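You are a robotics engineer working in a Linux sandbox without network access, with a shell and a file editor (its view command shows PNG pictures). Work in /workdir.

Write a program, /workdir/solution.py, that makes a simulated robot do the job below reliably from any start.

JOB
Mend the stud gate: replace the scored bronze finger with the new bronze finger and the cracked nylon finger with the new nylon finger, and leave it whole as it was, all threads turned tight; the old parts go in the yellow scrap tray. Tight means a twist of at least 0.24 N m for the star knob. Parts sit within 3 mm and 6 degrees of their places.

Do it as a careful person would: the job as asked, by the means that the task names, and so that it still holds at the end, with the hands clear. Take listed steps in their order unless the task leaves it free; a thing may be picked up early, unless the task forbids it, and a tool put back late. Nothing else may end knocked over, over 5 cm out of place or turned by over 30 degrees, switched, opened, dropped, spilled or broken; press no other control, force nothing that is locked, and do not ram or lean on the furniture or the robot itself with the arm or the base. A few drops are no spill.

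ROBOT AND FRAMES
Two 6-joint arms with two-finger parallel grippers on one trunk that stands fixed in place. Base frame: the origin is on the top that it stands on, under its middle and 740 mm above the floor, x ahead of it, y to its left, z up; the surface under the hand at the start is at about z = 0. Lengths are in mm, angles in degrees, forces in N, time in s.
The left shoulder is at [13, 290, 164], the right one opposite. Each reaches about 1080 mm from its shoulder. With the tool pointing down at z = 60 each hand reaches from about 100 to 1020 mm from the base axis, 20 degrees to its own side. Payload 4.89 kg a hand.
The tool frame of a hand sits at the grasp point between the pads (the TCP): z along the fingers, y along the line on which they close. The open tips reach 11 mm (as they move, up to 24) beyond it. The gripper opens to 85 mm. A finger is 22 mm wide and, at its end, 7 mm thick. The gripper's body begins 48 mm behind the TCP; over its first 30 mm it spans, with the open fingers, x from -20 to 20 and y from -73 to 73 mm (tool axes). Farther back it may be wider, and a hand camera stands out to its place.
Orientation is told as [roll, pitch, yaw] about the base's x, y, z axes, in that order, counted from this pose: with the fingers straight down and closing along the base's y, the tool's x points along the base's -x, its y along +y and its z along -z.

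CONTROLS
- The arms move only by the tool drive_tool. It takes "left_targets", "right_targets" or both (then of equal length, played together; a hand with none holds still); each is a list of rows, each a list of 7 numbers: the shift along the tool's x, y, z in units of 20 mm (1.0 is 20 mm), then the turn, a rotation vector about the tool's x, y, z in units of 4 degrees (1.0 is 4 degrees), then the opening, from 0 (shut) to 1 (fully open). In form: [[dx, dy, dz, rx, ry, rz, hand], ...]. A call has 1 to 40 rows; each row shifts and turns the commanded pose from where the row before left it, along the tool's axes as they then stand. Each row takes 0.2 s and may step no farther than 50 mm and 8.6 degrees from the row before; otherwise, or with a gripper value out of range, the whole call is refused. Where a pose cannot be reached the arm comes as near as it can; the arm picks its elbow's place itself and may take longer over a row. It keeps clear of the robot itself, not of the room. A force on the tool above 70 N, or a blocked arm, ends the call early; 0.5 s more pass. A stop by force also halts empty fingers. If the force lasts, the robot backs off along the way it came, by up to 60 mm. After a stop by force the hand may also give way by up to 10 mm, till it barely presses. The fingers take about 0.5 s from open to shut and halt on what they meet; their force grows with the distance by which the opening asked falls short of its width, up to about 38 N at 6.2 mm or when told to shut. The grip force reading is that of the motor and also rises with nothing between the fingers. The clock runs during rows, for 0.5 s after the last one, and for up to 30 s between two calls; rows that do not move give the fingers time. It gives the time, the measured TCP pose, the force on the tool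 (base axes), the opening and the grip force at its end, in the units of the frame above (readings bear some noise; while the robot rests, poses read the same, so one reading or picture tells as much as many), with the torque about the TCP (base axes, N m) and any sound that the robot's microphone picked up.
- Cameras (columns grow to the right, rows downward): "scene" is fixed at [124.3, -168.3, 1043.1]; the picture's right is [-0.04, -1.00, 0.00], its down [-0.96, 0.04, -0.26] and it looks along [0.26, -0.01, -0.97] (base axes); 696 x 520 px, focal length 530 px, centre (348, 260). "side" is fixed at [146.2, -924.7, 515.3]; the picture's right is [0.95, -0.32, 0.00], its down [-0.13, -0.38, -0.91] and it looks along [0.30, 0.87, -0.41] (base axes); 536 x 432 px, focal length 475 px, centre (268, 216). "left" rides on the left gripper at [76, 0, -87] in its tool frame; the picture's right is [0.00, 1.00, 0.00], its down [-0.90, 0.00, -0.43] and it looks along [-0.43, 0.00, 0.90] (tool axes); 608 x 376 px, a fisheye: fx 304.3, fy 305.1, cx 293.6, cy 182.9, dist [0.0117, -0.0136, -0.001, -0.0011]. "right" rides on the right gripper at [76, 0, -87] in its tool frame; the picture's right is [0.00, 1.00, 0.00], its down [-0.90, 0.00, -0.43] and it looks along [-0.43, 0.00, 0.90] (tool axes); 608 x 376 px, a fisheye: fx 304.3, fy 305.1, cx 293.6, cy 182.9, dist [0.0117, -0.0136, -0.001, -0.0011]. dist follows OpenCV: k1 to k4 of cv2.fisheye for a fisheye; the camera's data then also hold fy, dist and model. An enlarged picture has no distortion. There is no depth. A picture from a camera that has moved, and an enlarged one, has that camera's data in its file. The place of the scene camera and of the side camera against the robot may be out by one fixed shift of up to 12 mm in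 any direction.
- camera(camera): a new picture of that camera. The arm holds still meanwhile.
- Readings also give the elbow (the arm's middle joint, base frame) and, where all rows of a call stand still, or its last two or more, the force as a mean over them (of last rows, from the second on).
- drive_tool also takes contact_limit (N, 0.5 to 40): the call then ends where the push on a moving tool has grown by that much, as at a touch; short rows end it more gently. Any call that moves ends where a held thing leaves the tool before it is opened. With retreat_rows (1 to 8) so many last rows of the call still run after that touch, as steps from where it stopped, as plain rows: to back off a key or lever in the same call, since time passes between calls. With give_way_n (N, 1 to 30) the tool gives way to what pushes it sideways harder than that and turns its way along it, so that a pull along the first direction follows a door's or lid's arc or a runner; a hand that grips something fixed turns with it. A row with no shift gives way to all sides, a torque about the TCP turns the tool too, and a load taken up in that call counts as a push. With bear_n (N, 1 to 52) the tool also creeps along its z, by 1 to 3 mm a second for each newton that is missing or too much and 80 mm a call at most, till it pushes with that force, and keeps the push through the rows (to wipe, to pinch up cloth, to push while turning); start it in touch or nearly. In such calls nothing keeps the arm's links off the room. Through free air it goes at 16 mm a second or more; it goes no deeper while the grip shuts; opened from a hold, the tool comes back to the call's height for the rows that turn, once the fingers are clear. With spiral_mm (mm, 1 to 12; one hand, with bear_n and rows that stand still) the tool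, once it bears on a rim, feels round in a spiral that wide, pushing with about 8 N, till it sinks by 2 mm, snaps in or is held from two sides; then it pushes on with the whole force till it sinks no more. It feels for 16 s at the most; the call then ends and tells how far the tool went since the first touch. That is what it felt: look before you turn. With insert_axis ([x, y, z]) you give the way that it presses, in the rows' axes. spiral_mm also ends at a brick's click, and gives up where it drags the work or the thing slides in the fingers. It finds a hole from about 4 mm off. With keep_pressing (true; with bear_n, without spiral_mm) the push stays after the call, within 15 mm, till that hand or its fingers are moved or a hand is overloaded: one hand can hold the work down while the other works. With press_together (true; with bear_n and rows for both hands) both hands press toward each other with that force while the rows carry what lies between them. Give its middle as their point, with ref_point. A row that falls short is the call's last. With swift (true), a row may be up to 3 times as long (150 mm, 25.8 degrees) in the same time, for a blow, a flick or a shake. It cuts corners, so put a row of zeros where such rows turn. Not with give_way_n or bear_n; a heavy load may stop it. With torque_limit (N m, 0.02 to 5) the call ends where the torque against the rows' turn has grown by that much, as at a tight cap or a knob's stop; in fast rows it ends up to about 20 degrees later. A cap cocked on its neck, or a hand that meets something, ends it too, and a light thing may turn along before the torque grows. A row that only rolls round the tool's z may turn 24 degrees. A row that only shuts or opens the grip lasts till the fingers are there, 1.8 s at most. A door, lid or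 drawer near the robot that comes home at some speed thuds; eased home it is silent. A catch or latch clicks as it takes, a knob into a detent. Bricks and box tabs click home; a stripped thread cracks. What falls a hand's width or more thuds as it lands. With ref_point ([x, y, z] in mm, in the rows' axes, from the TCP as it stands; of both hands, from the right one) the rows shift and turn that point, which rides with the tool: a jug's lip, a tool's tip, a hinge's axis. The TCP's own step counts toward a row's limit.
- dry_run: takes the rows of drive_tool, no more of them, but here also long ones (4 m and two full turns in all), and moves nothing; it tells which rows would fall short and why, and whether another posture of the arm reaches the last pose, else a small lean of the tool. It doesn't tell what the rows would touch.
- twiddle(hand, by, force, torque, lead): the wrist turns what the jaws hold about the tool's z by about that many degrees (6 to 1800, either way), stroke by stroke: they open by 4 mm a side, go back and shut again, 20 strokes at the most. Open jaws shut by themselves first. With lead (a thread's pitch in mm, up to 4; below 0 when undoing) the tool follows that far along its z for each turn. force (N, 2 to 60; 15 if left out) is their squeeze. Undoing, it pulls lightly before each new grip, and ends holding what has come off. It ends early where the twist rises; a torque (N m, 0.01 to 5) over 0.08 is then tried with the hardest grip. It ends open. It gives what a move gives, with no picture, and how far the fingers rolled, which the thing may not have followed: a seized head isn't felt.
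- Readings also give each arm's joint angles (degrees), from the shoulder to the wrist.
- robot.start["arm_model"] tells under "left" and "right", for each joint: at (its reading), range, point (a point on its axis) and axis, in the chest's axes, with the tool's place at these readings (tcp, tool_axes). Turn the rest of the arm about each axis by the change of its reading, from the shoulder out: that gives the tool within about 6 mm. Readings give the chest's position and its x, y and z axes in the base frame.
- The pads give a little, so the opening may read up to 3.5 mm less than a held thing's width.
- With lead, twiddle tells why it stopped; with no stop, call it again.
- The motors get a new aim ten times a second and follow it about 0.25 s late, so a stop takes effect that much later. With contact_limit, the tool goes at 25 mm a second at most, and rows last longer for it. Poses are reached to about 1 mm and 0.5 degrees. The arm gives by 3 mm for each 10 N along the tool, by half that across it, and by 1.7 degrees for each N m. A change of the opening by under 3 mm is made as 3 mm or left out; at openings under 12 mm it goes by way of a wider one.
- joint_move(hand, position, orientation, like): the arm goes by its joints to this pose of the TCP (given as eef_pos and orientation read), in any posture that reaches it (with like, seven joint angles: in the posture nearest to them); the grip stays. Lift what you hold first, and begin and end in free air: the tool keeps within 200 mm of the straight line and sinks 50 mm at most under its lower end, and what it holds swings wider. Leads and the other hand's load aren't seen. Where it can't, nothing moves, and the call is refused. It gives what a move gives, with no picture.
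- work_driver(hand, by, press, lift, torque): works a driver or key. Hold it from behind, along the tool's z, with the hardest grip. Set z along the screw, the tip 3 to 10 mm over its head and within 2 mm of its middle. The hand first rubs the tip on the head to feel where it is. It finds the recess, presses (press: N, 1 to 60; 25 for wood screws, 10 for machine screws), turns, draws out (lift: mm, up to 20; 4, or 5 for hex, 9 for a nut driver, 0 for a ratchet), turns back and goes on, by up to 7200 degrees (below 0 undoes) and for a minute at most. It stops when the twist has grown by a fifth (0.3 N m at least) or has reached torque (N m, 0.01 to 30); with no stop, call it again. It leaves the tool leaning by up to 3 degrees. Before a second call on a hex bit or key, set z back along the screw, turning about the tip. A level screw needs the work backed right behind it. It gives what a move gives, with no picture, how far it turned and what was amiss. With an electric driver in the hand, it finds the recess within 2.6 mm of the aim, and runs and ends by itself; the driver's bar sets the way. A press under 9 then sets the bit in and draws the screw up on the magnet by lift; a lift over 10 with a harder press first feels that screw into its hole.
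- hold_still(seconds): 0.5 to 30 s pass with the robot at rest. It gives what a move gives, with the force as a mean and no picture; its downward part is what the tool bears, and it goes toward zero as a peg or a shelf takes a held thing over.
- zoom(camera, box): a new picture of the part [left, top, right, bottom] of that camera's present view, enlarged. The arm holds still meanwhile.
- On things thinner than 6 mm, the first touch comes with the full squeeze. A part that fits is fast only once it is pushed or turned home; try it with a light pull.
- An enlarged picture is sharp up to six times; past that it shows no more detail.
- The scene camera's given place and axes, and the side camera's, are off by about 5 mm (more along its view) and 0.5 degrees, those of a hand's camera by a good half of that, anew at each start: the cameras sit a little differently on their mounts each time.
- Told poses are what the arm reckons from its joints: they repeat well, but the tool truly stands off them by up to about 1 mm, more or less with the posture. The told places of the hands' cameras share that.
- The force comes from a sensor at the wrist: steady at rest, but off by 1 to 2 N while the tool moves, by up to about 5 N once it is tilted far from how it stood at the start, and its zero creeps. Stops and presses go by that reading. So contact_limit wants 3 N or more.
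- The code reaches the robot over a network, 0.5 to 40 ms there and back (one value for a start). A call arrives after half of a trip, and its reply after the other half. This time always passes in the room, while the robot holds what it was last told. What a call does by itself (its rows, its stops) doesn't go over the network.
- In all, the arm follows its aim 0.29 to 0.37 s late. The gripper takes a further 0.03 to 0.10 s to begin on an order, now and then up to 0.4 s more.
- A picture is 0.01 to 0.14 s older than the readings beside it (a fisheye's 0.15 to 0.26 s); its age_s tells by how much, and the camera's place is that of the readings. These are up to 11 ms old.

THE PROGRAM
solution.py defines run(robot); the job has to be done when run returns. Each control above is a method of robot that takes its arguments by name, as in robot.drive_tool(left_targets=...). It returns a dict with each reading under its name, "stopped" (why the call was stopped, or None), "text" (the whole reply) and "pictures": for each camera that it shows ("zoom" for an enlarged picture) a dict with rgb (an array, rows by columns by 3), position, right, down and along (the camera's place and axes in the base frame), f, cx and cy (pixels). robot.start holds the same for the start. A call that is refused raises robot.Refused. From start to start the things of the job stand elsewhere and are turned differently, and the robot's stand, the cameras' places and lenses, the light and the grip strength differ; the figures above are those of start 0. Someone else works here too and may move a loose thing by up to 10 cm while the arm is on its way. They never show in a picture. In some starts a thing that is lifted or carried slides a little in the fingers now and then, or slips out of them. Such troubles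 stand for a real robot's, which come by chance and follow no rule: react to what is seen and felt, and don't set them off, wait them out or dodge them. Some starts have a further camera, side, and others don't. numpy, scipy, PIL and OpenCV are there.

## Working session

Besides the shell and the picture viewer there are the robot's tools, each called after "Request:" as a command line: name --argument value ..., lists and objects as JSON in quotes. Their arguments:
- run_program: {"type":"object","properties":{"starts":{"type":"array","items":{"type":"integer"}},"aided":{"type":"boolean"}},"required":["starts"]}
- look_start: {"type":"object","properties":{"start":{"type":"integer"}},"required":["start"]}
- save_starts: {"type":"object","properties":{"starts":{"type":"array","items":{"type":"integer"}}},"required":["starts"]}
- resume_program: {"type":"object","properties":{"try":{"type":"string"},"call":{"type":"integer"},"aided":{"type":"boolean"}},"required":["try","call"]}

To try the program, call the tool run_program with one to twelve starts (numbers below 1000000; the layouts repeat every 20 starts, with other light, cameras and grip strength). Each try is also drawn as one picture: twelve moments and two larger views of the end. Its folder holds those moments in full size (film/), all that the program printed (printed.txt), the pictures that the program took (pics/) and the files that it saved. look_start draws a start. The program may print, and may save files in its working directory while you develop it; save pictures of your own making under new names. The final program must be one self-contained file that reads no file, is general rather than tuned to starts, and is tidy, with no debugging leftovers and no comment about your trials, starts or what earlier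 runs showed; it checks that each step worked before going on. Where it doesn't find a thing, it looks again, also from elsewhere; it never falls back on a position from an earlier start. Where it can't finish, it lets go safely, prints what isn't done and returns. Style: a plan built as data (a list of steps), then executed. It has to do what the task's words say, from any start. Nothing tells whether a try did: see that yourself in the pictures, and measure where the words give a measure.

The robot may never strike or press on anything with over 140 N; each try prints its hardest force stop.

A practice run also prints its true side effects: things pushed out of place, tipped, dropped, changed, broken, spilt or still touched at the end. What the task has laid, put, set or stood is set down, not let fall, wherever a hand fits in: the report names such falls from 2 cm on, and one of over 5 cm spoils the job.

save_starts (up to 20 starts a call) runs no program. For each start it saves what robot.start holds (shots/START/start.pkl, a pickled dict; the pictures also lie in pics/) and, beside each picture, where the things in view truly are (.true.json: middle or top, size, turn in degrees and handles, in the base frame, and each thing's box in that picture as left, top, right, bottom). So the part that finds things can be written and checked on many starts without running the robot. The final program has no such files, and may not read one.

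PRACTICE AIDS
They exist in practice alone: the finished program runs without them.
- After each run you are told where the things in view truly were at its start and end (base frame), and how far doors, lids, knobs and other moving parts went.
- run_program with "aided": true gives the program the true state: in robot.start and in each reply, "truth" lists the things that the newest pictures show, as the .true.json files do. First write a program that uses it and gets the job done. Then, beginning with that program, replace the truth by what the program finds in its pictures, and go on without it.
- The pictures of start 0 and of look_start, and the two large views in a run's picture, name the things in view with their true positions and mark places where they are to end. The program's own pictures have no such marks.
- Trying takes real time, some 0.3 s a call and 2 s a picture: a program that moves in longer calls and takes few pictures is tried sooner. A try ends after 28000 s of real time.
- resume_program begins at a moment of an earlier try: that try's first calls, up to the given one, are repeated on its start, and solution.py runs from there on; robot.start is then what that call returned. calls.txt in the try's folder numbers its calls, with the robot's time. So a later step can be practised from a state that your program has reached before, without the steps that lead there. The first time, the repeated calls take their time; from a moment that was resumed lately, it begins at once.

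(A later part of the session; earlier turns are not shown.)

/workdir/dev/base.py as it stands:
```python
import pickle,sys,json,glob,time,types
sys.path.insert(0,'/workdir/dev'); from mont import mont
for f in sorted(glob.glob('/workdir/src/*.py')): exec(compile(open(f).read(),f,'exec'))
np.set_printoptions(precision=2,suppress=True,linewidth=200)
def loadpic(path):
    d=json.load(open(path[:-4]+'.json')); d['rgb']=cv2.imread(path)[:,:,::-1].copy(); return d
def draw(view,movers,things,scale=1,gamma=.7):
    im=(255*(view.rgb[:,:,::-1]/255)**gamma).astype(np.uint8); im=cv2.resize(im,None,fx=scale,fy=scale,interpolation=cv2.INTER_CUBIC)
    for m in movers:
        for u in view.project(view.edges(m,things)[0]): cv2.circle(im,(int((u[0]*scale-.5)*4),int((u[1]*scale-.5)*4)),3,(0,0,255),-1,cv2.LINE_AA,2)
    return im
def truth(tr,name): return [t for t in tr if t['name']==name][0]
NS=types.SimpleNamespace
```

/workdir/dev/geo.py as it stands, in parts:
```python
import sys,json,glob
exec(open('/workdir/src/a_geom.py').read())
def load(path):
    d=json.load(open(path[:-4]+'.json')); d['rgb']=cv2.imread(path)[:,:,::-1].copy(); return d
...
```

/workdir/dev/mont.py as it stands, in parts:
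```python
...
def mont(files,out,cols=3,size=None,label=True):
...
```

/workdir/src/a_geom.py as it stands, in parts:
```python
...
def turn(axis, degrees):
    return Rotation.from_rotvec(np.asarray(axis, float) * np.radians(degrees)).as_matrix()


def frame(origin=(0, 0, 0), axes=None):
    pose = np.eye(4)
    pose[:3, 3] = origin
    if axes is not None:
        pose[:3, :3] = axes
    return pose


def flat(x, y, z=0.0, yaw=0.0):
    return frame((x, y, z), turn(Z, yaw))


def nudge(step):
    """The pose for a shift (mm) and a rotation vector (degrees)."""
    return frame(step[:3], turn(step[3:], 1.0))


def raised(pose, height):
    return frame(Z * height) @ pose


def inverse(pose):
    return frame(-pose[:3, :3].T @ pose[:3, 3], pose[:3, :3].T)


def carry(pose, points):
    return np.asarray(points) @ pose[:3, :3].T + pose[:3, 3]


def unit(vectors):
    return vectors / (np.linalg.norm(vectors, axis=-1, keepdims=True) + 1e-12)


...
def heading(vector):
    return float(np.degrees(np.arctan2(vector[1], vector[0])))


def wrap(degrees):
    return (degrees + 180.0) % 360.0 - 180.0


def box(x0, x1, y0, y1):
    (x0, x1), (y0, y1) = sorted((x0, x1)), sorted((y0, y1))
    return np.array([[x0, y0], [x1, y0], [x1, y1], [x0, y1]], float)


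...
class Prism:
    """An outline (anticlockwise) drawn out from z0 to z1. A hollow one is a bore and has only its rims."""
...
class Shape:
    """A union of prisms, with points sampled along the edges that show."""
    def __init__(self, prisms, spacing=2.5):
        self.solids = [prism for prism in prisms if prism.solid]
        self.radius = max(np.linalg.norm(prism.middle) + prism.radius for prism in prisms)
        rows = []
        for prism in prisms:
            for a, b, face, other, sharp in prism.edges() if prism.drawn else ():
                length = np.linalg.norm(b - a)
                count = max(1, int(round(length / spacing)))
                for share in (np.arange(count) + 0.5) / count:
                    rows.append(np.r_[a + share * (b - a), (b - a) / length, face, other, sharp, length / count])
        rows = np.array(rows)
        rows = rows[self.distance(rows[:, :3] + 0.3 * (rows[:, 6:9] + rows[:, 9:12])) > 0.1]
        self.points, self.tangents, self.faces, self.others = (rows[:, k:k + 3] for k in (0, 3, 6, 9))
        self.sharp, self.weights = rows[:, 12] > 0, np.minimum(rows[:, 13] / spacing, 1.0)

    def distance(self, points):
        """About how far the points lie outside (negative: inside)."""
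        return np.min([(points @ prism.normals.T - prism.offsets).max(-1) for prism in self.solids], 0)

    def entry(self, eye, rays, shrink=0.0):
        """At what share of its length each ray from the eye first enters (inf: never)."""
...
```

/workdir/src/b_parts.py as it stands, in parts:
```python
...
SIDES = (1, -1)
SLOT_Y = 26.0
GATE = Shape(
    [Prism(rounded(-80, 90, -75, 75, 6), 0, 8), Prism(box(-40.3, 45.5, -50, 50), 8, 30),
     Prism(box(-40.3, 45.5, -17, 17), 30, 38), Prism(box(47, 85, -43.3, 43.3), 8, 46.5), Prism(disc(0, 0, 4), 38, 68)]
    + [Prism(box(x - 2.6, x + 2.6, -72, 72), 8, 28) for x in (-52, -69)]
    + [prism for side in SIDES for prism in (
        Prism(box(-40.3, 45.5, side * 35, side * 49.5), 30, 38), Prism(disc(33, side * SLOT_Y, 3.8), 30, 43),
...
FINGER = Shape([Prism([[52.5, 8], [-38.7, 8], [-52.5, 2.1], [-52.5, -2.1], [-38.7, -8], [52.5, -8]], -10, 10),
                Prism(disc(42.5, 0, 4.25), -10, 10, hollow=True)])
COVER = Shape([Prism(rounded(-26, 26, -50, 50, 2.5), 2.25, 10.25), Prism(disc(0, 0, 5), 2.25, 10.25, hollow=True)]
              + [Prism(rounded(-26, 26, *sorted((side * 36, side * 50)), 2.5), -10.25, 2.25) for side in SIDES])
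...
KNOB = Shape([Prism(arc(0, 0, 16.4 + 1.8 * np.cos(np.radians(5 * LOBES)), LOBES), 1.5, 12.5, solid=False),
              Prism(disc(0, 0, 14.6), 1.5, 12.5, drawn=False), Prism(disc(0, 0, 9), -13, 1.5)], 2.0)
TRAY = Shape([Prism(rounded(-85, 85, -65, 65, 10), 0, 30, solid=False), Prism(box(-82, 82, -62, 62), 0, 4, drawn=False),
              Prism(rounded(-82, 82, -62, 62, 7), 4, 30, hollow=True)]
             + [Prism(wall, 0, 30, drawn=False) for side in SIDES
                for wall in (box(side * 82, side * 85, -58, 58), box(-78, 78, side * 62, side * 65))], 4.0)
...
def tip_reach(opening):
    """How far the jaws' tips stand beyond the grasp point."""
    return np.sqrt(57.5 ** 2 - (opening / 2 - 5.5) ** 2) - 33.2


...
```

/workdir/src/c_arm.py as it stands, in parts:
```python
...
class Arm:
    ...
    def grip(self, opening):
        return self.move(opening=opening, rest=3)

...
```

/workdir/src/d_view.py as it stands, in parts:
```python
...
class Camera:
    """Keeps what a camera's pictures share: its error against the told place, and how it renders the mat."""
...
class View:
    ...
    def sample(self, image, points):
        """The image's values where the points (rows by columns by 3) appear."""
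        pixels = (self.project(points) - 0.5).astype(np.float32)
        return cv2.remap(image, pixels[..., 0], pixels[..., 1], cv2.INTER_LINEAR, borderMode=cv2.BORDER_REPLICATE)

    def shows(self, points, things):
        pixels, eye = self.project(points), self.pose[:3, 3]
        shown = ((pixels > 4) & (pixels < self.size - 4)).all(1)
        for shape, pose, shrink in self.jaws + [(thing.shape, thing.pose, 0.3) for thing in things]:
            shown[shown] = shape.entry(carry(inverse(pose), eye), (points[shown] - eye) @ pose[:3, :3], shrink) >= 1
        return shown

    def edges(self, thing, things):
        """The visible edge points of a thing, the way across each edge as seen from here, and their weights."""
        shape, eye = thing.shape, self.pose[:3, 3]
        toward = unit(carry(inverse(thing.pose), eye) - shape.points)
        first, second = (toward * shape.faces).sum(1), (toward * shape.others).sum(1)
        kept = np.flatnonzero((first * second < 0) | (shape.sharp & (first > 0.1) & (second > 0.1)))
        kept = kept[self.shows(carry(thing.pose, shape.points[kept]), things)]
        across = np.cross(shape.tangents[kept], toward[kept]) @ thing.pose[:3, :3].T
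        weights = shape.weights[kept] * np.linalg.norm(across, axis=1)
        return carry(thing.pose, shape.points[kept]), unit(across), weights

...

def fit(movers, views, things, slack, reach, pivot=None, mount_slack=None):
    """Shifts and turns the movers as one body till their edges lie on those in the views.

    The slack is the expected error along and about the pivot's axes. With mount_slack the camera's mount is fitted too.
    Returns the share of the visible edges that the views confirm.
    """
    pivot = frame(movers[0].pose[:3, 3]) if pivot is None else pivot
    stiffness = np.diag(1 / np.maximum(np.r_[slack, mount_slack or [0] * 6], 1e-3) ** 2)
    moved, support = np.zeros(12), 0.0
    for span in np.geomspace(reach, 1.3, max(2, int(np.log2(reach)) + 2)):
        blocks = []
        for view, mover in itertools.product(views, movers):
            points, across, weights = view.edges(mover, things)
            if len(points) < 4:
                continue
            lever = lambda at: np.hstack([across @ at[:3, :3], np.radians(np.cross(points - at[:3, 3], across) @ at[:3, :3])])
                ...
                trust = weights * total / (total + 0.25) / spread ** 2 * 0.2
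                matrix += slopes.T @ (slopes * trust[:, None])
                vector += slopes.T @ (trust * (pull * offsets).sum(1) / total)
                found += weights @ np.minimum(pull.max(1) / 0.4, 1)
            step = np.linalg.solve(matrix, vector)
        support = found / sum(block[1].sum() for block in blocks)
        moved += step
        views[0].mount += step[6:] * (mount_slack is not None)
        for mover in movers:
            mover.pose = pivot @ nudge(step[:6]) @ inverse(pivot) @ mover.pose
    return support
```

View /workdir/view/c.png

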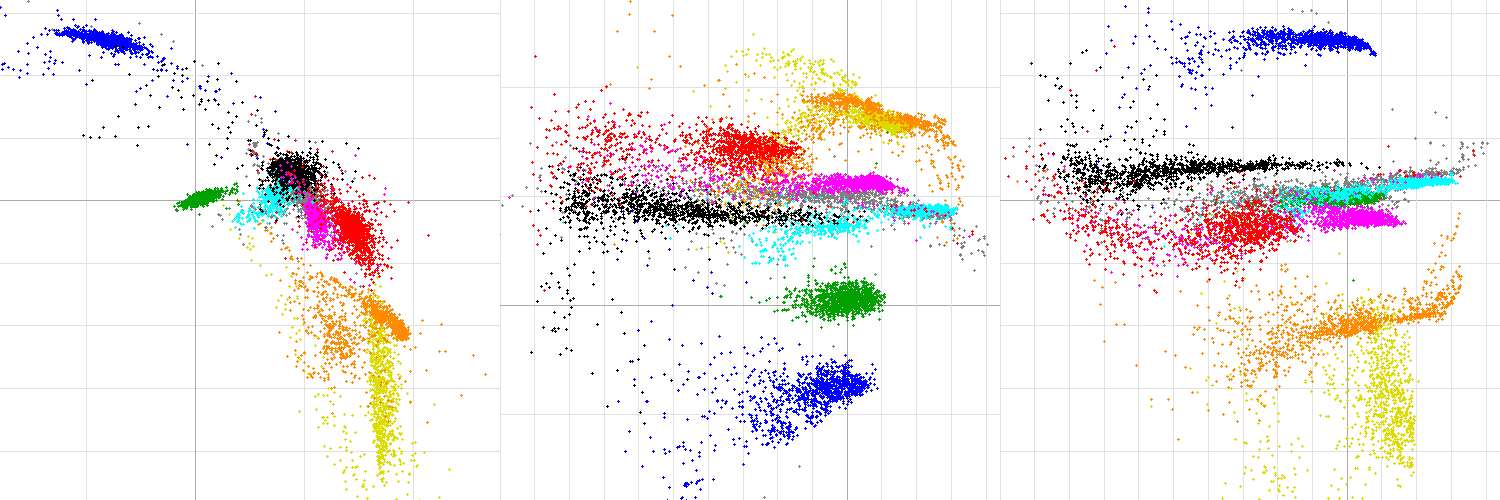

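```bash
cd /workdir && cat >> src/b_parts.py <<'E'


def pinches(axis, width, middles, depths):
    """Grips across an axis from all round it: (tool pose in the part's frame, width, cost). Depth is the tips' overlap."""
    start = unit(np.cross(axis, [0, 1, 0] if abs(axis[2]) > 0.9 else Z))
    grips = []
    for side, degrees, middle, depth in itertools.product(SIDES, range(0, 360, 15), middles, depths):
        way = turn(axis, degrees) @ start
        axes = np.stack([np.cross(side * axis, way), side * axis, way], 1)
        cost = 0.05 * np.linalg.norm(middle) + 0.15 * (max(depths) - depth)
        grips.append((frame(middle + (depth - tip_reach(width)) * way, axes), width, cost))
    return grips


class Kind:
    """A shape with the turns on which it rests, those that it is hard to tell from, those that change nothing, and its grips."""

    def __init__(self, shape, rests, lookalikes=(), symmetries=(), grips=(), coloured=None):
        self.shape = shape
        self.rests = [raised(frame(axes=axes), -(shape.points @ axes[2]).min()) for axes in rests]
        self.lookalikes = [frame(axes=axes) for axes in (UPRIGHT, *lookalikes)]
        self.symmetries = [frame(axes=axes) for axes in (UPRIGHT, *symmetries)]
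        self.grips, self.widths, self.grip_costs = (np.array([grip[k] for grip in grips]) for k in range(3))
        coloured = coloured or shape
        spots = np.random.default_rng(0).uniform(coloured.points.min(0) - 7, coloured.points.max(0) + 7, (8000, 3))
        gaps = coloured.distance(spots)
        self.core, self.halo = spots[gaps < -0.7][:110], spots[(gaps > 2.5) & (gaps < 7)][:130]
        self.bulk = np.vstack([shape.points[::4], self.core])


UPRIGHT = np.eye(3)
COVER_SEAT = flat(0, 0, 48.25)
KNOB_SEAT, KNOB_ON_STUD = flat(0, 0, 71.5), flat(0, 0, 79.0)
FINGER_SEATS = [flat(-9.5, side * SLOT_Y, 40) for side in SIDES]
GATE_KIND = Kind(GATE, [UPRIGHT], [turn(Z, 180)], coloured=Shape([Prism(box(-26, 26, -50, 50), 48, 58.5)]))
TRAY_KIND = Kind(TRAY, [UPRIGHT], symmetries=[turn(Z, 180)], coloured=Shape([Prism(box(-85, 85, -65, 65), 0, 30)]))
FINGER_KIND = Kind(
    FINGER, [UPRIGHT, turn(X, 180), turn(X, 90), turn(X, -90), turn(Y, 90)],
    [turn(Z, 180), turn(X, 90), turn(X, 90) @ turn(Z, 180)], [turn(X, 180)],
    pinches(Y, 16, [x * X for x in range(-30, 41, 10)], (-3, 0.3, 5))
    + pinches(Z, 20, [x * X for x in range(-30, 41, 10)], (-3, 0.3, 4)))
COVER_KIND = Kind(
    COVER, [UPRIGHT, turn(X, 180), turn(X, 90), turn(X, -90), turn(Y, 90), turn(Y, -90)], [turn(X, 180)], [turn(Z, 180)],
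    pinches(X, 52, [y * Y + 6 * Z for y in range(-36, 37, 18)], (2, 7, 12))
    + pinches(Z, 20.5, [side * 43 * Y for side in SIDES], (0, 8)))
KNOB_KIND = Kind(
    KNOB, [UPRIGHT, turn(X, 180), turn(Y, -68)], [turn(Z, degrees) for degrees in (18, 36, 54)],
    [turn(Z, degrees) for degrees in range(72, 360, 72)],
    [grip for degrees in range(0, 180, 18) for grip in pinches(turn(Z, degrees) @ X, 35.5, [7 * Z], (5, 10, 16))]
    + pinches(Z, 26, [0 * Z], (3, 7)))

# Each colour's shades: the middle and the spread of redness, blueness and brightness against the mat.
SHADES = {
    "green": [((0.0, 0.0, -0.05), (0.025, 0.025, 0.25)), ((0.0, -0.01, -0.5), (0.04, 0.04, 0.3))],
    "steel": [((0.24, -0.01, -1.0), (0.06, 0.08, 0.6)), ((0.25, 0.03, -0.2), (0.02, 0.03, 0.35)),
              ((0.21, 0.1, 0.5), (0.02, 0.03, 0.25))],
    "blue": [((-0.24, 0.64, -0.8), (0.1, 0.08, 0.5)), ((-0.17, 0.6, -0.1), (0.06, 0.1, 0.3))],
    "yellow": [((0.46, -1.36, -0.35), (0.09, 0.4, 0.35)), ((0.42, -0.76, 0.25), (0.03, 0.2, 0.25))],
    "gold": [((0.32, -0.52, -0.4), (0.06, 0.12, 0.45)), ((0.43, -0.46, 0.25), (0.045, 0.08, 0.35))],
    "white": [((0.17, 0.01, -0.15), (0.035, 0.045, 0.3)), ((0.21, 0.065, 0.55), (0.02, 0.025, 0.25))],
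    "black": [((0.22, 0.1, -1.6), (0.05, 0.06, 0.35)), ((0.21, 0.14, -0.9), (0.025, 0.03, 0.4))],
    "khaki": [((0.27, -0.12, -0.8), (0.04, 0.07, 0.45)), ((0.28, -0.07, 0.1), (0.02, 0.03, 0.25))],
    "brown": [((0.34, -0.11, -1.5), (0.06, 0.1, 0.45)), ((0.36, -0.11, -0.7), (0.03, 0.05, 0.3))],
}


def likeness(tones, colour):
    misfits = [(((tones - np.float32(middle)) / np.float32(spread)) ** 2).sum(-1) for middle, spread in SHADES[colour]]
    return (1 + np.min(misfits, 0) / 6) ** -4.5


class Thing:
    """A thing with its believed pose (None while unknown). It rides with its bearer: the gate, the tray or the hand."""

    def __init__(self, name, kind, colour, body_colour=None):
        self.name, self.kind, self.shape = name, kind, kind.shape
        self.colour, self.body_colour = colour, body_colour or colour
        self.bearer = self.local = self.seat = None

    @property
    def pose(self):
        if self.bearer is None:
            return self.local
        return None if self.bearer.pose is None else self.bearer.pose @ self.local

    @pose.setter
    def pose(self, pose):
        self.local = pose if self.bearer is None else inverse(self.bearer.pose) @ pose

    def ride(self, bearer, local=None):
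        pose, self.bearer, self.local = self.pose, bearer, local
        if local is None:
            self.pose = pose
E
python3 - <<'E'
s=open('src/d_view.py').read()
s=s.replace('''def fit(movers, views, things, slack, reach, pivot=None, mount_slack=None):
    """Shifts and turns the movers as one body till their edges lie on those in the views.
''','''def fit(thing, views, things, slack, reach, pivot=None, mount_slack=None):
    """Shifts and turns a thing, with what rides on it, till its edges lie on those in the views.
''')
s=s.replace('''    pivot = frame(movers[0].pose[:3, 3]) if pivot is None else pivot
''','''    movers = [thing] + [other for other in things if other.bearer is thing]
    pivot = frame(thing.pose[:3, 3]) if pivot is None else pivot
''')
s=s.replace('''        for mover in movers:
            mover.pose = pivot @ nudge(step[:6]) @ inverse(pivot) @ mover.pose
''','''        thing.pose = pivot @ nudge(step[:6]) @ inverse(pivot) @ thing.pose
''')
s=s.replace('''    def edges(self, thing, things):''','''    def backdrop(self, things):
        """For each pixel, the depth of the known things or the bench, and how much it looks as they do."""
        columns, rows = np.meshgrid(*(np.arange(1.0, size, 2) for size in self.size))
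        local = np.dstack([(columns - self.centre[0]) / self.focal, (rows - self.centre[1]) / self.focal, np.ones_like(rows)])
        eye, rays = self.pose[:3, 3], local.reshape(-1, 3) @ self.pose[:3, :3].T
        solids = [(thing.shape, thing.pose, 0.0) for thing in things] + self.jaws
        depths = [shape.entry(carry(inverse(pose), eye), rays @ pose[:3, :3], shrink) for shape, pose, shrink in solids]
        depths = np.reshape([eye[2] / np.maximum(-rays[:, 2], 1e-3)] + depths, (-1, *rows.shape))
        enlarge = lambda image: cv2.resize(np.float32(image), tuple(self.size.tolist()), interpolation=cv2.INTER_NEAREST)
        usual = np.zeros(self.rgb.shape[:2], np.float32)
        for index, colour in enumerate(["green"] + [thing.body_colour for thing in things] + ["black"] * len(self.jaws)):
            covered = cv2.dilate(enlarge(depths.argmin(0) == index), np.ones((5, 5))) > 0
            usual[covered] = np.maximum(usual[covered], likeness(self.tones[covered], colour))
        return enlarge(depths.min(0)), usual

    def edges(self, thing, things):''')
open('src/d_view.py','w').write(s)
E
cat > src/e_bench.py <<'E'


# ---------------------------------------------------------------- what is on the bench

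MAP_CELL, MAP_X, MAP_Y = 5.0, (-100, 900), (-800, 700)
LOW_CLUTTER, TALL_CLUTTER, CLUTTER_LEAN = 70.0, 280.0, 0.4
LEVEL, FREE = np.array([1, 1, 0, 0, 0, 1.0]), np.ones(6)


class Bench:
    """The job's things, and a map of where the mat has been seen; whatever else covers it counts as clutter."""

    def __init__(self, things):
        self.things = things
        self.cells = np.dstack(np.meshgrid(np.arange(*MAP_X, MAP_CELL), np.arange(*MAP_Y, MAP_CELL), [0.0], indexing="ij"))
        self.open = np.zeros(self.cells.shape[:2], bool)
        self.room = np.full(self.open.shape, -1e3)
        self.random = np.random.default_rng(0)

    def known(self, without=None):
        return [thing for thing in self.things if thing.pose is not None and thing is not without]

    def chart(self, view):
        """Adds what a view shows of the mat to the map."""
        cells, eye = self.cells.reshape(-1, 3), view.pose[:3, 3]
        seen = (np.linalg.norm((cells - eye)[:, :2], axis=1) < eye[2]) & view.shows(cells, [])
        clear = likeness(view.sample(view.tones, self.cells), "green").ravel() > 0.03
        for thing in self.known():
            rays = (cells[seen] - eye) @ thing.pose[:3, :3]
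            clear[seen] |= thing.shape.entry(carry(inverse(thing.pose), eye), rays, -4.0) < 1.1
        self.open |= (seen & clear).reshape(self.open.shape)
        clutter = ndimage.binary_opening(~self.open, np.ones((3, 3)))
        self.room = MAP_CELL * (ndimage.distance_transform_edt(~clutter) - ndimage.distance_transform_edt(clutter))

    def clutter_gap(self, points):
        """Clutter counts as low at its rim and as rising toward its middle."""
        index = ((points[..., :2] - self.cells[0, 0, :2]) / MAP_CELL + 0.5).astype(int).clip(0, np.array(self.open.shape) - 1)
        above = CLUTTER_LEAN * np.maximum(points[..., 2] - LOW_CLUTTER, 0)
        return np.maximum(self.room[index[..., 0], index[..., 1]] + above, points[..., 2] - TALL_CLUTTER)

    def gap(self, points, without=None, within=30.0):
        """The distance from the known things, as far as it is within a limit."""
        gaps = np.full(points.shape[:-1], within)
        for thing in self.known(without):
            local = carry(inverse(thing.pose), points)
            near = ((local > thing.shape.low - within) & (local < thing.shape.high + within)).all(-1)
            gaps[near] = np.minimum(gaps[near], thing.shape.distance(local[near]))
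        return gaps

    def colour_match(self, thing, views):
        points = carry(thing.pose, thing.kind.core)
        others = [other for other in self.known(thing) if other.bearer is not thing]
        tones = np.vstack([view.sample(view.tones, points[None])[0][view.shows(points, others)] for view in views])
        alike = likeness(tones, thing.colour)
        return float((alike / (alike + 0.01)).sum() / (len(alike) + 1))

    def refine(self, thing, views, freedom=LEVEL, reach=8.0, guesses=None):
        """Fits the thing to the views from each guess and keeps the best. Returns how well it matches, from 0 to 1."""
        results = []
        for guess in [thing.pose] if guesses is None else guesses:
            thing.pose = guess
            support = fit(thing, views, self.known(), freedom * reach, reach)
            results.append((support * min(1.0, self.colour_match(thing, views) / 0.6), thing.pose))
        quality, thing.pose = max(results, key=lambda result: result[0])
        return quality

    @staticmethod
    def lookalikes(thing, pose):
        foot = lambda at: carry(at, thing.shape.points)[:, 2].min()
        return [raised(pose @ other, foot(pose) - foot(pose @ other)) for other in thing.kind.lookalikes]

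    def colour_volume(self, thing, views, corner, counts, cell):
        """For each cell of a block of space, how far all the views allow that the thing is there."""
        cells = corner + cell * np.moveaxis(np.indices(counts), 0, -1).reshape(counts[0], -1, 3)
        others = [other for other in self.known(thing) if other.bearer is not thing]
        total, count = 0.4 * np.log(0.3), 0.4
        for view in views:
            depth, usual = view.backdrop(others)
            alike = likeness(view.tones, thing.colour)
            layers = np.dstack([np.log(alike / (alike + usual + 0.01) + 0.04), np.pad(depth[1:-1, 1:-1], 1)])
            layers, ahead = view.sample(layers, cells), (cells - view.pose[:3, 3]) @ view.pose[:3, 2]
            seen = (ahead > 0) & (ahead < layers[..., 1] + 1)
            total, count = total + seen * layers[..., 0], count + seen
        solid = (cells[..., 2] < 0) | (self.gap(cells, thing, 0.0) < -1)
        return np.exp(total / count).reshape(counts), solid.reshape(counts)

    def candidates(self, thing, views, middle, radius, tumbled):
        """Poses at which the views show a body of the thing's colour and size, best first, each with its freedom."""
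        kind, cell = thing.kind, max(2.5, radius / 90)
        corner = np.r_[middle[:2] - radius, -2.5 * cell]
        counts = (np.array([2 * radius, 2 * radius, 125]) / cell).astype(int)
        volume, solid = self.colour_volume(thing, views, corner, counts, cell)
        inside, around = np.where(solid, -0.5, volume), np.where(solid, 0.3, volume)

        def scores(poses):
            def mean(values, points):
                index = ((carry_all(poses, points) - corner) / cell + 0.5).astype(int).clip(0, counts - 1)
                return values[index[..., 0], index[..., 1], index[..., 2]].mean(1)
            return mean(inside, kind.core) - 0.8 * mean(around, kind.halo) - 0.001 * poses[:, 2, 3]

        smooth = ndimage.uniform_filter(inside, 3)
        lattice = np.moveaxis(np.indices(counts), 0, -1)[::2, ::2].reshape(-1, 3)
        lattice = lattice[np.argsort(-smooth[tuple(lattice.T)])]
        groups = []
        for rest in kind.rests if tumbled else kind.rests[:1]:
            layer = round((carry(rest, kind.core)[:, 2].mean() - corner[2]) / cell)
            seeds = lattice[(lattice[:, 2] == layer) & (smooth[tuple(lattice.T)] > 0.35)][:2500]
            groups.append(((corner + cell * seeds) * [1, 1, 0], [flat(0, 0, 0, yaw) @ rest for yaw in range(0, 360, 15)], LEVEL))
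        if tumbled:
            seeds = corner + cell * lattice[lattice[:, 2] % 2 == 0][:4000]
            seeds = seeds[self.gap(seeds, thing, 60.0) < 0.6 * kind.shape.radius + 5][:1200:4]
            groups.append((seeds, [frame(axes=axes) for axes in Rotation.random(300, self.random).as_matrix()], FREE))
        found = []
        for seeds, turns, freedom in groups:
            if len(seeds):
                found += [(score, pose, freedom) for score, pose in self.climb(scores, seeds, np.array(turns), freedom)]
        chosen = []
        for score, pose, freedom in sorted(found, key=lambda entry: -entry[0]):
            outline = carry(pose, kind.core[:25])
            apart = [np.linalg.norm(outline[:, None] - carry(other, kind.core), axis=2).min(1).max()
                     for other, its_freedom in chosen if its_freedom is freedom]
            if score > 0.12 and len(apart) < 3 and min(apart, default=99) > 11:
                chosen.append((pose, freedom))
        return chosen

    def climb(self, scores, seeds, turns, freedom, climbers=30, trials=24):
        """Tries every turn at every seed, then improves the best poses by ever smaller random steps."""
        starts = []
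        for seed in seeds:
            poses = frame(seed) @ turns
            values = scores(poses)
            starts.append((values.max(), poses[values.argmax()]))
        poses = np.array([pose for _, pose in sorted(starts, key=lambda start: -start[0])[:3 * climbers:3]])
        for size in np.geomspace(6, 0.7, 18):
            steps = self.random.normal(size=(len(poses), trials, 6)) * freedom * size * [1, 1, 1, 2.5, 2.5, 2.5]
            steps[:, 0] = 0
            tried = np.repeat(poses, trials, 0)
            tried[:, :3, :3] = Rotation.from_rotvec(steps[..., 3:].reshape(-1, 3), degrees=True).as_matrix() @ tried[:, :3, :3]
            tried[:, :3, 3] += steps[..., :3].reshape(-1, 3)
            values = scores(tried).reshape(-1, trials)
            poses = tried[np.arange(len(poses)) * trials + values.argmax(1)]
        return zip(values.max(1), poses)

    def search(self, thing, views, middle, radius):
        """Looks for the thing in any attitude. Sets its pose to the best match, if any, and returns the quality."""
        before, best = thing.pose, (0.0, thing.pose)
        for pose, freedom in self.candidates(thing, views, middle, radius, len(thing.kind.rests) > 1):
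            quality = self.refine(thing, views, freedom, 6.0, self.lookalikes(thing, pose))
            bulk = carry(thing.pose, thing.kind.bulk)
            contact = np.minimum(self.gap(bulk, thing), bulk[:, 2]).min()
            quality -= 0.04 * (freedom is FREE) + 0.03 * max(abs(contact) - 2, 0)
            best = max(best, (quality, thing.pose), key=lambda result: result[0])
        thing.pose = best[1]
        if before is not None:
            twins = [thing.pose @ symmetry for symmetry in thing.kind.symmetries]
            thing.pose = min(twins, key=lambda twin: difference(before, twin)[1])
        return best[0]
E
python3 - <<'E'
s=open('src/a_geom.py').read()
s=s.replace('''def unit(vectors):''','''def carry_all(poses, points):
    return points @ poses[:, :3, :3].transpose(0, 2, 1) + poses[:, None, :3, 3]


def difference(a, b):
    """The distance (mm) and the angle (degrees) between two poses."""
    step = inverse(a) @ b
    return float(np.linalg.norm(step[:3, 3])), float(np.degrees(Rotation.from_matrix(step[:3, :3]).magnitude()))


def unit(vectors):''')
s=s.replace('''        self.sharp, self.weights = rows[:, 12] > 0, np.minimum(rows[:, 13] / spacing, 1.0)
''','''        self.sharp, self.weights = rows[:, 12] > 0, np.minimum(rows[:, 13] / spacing, 1.0)
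        self.low, self.high = self.points.min(0), self.points.max(0)
''')
open('src/a_geom.py','w').write(s)
E
cat > /tmp/q.py <<'E'
exec(open('dev/base.py').read())
ims=[]
for k in list(range(20,32))+list(range(12,20)):
    if k>=20: d=pickle.load(open(f'runs/010_start{k}/data.pkl','rb')); pic=d['scene']; tr=d['truth']
    else: pic=pickle.load(open(f'shots/{k}/start.pkl','rb'))['pictures']['scene']; tr=json.load(open(f'shots/{k}/pics/000_scene.true.json')); tr=tr if isinstance(tr,list) else tr['things']
    v=View(pic,Camera(None,'scene'))
    gate=Thing('gate cover',GATE_KIND,'blue','steel'); tray=Thing('yellow scrap tray',TRAY_KIND,'yellow'); nb=Thing('new bronze finger',FINGER_KIND,'gold'); nn=Thing('new nylon finger',FINGER_KIND,'white')
    B=Bench([gate,tray,nb,nn]); out=str(k); t0=time.time()
    for th in B.things:
        c=B.candidates(th,[v],np.array([350,-50,0.]),450,False); t=[t for t in tr if t['name']==th.name]
        if c: th.pose=c[0][0]
        out+=' | '+(' '.join(f"{np.linalg.norm(p[:2,3]-t[0]['centre'][:2]):.0f}/{wrap(heading(p[:3,0])-t[0]['yaw']-90):.0f}" for p,_ in c) if t else 'hidden')
    B.chart(v); print(out,f'{time.time()-t0:.1f}s')
    if k in(20,23,25,31,13,18): ims.append(cv2.applyColorMap(np.clip(B.room[::-1,::-1]*2+128,0,255).astype(np.uint8),cv2.COLORMAP_JET)//np.where(B.room[::-1,::-1,None]<0,2,1).astype(np.uint8))
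mont(ims,'view/a.png',3,500)
E
python3 /tmp/q.py
```

```text
20 | 26/1 30/48 43/102 | 25/-7 33/154 46/142 | 25/0 47/178 544/-11 | 27/175 214/133 681/-62 2.2s
21 | 4/4 15/180 15/177 |  | 6/179 18/179 8/-1 | 203/-113 193/-113 171/-116 1.6s
22 | 15/2 14/-177 32/56 | hidden | 9/177 13/-179 510/93 | 16/174 538/-21 409/-23 2.0s
23 | 14/1 36/112 24/-75 | 10/-178 12/-1 42/-72 | 17/-2 418/-149 317/176 | 14/1 331/-23 379/-23 2.0s
24 | 10/3 28/112 23/137 | 16/-179 19/-173 11/-2 | 3/-2 19/2 | 7/-0 248/162 348/161 2.0s
25 | 17/3 26/162 31/40 | 13/178 15/-3 14/-10 | 16/179 25/179 15/-1 | 14/177 484/-47 373/-48 2.2s
26 | 4/1 39/83 12/-67 | 6/178 6/-2 19/-21 | 5/177 524/-9 | 580/-35 11/0 233/66 2.1s
27 | 19/1 7/175 55/101 | 19/-9 31/161 23/178 | 17/-0 10/-179 28/-2 | 18/177 511/-22 272/173 2.1s
28 | 19/3 49/109 44/-70 | 21/-8 32/164 22/-81 | 22/-178 27/-0 37/-180 | 20/179 601/11 566/11 2.0s
29 | 10/2 18/174 22/109 | 13/180 10/-2 20/1 | 9/179 30/179 565/89 | 13/-9 238/45 367/44 2.1s
30 | 6/1 16/163 24/-71 | 8/179 7/-2 18/-22 | 6/-178 17/1 20/-179 | 9/-2 242/11 551/167 2.0s
31 | 8/180 41/122 41/91 | 5/176 8/-180 3/-8 | 7/-1 7/177 313/175 | 12/2 420/-13 461/-16 2.2s
12 | 5/3 16/163 26/48 | 9/176 14/-2 20/9 | 2/-2 381/27 369/21 | 5/-0 359/-60 486/98 2.1s
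13 | 11/-180 28/115 18/43 | 10/-1 10/179 32/-77 | 7/177 351/147 | 8/-180 206/99 619/47 1.9s
14 | 5/6 16/-68 26/128 | 15/179 7/-3 11/-10 | 4/-2 580/-153 570/19 | 7/-2 681/-99 260/-9 2.1s
15 | 21/-0 47/129 43/48 | 13/175 16/-5 11/-8 | 16/-4 329/-115 359/62 | 15/180 273/12 305/-89 2.1s
16 | 11/3 25/161 13/58 | 16/175 19/-12 15/-5 | 11/-1 25/-2 17/178 | 13/-1 599/-0 625/3 2.2s
17 | 22/4 9/166 38/46 | 34/175 42/-1 42/12 | 20/-178 34/1 8/-179 | 23/-1 430/-4 437/171 2.2s
18 | 10/0 35/108 52/0 | hidden | 9/-1 501/88 475/-93 | 8/-3 735/45 642/43 2.4s
19 | 15/-178 58/109 3/113 | 21/179 16/-3 31/-72 | 25/0 33/-178 449/-122 | 21/174 135/-119 302/115 2.4s
```

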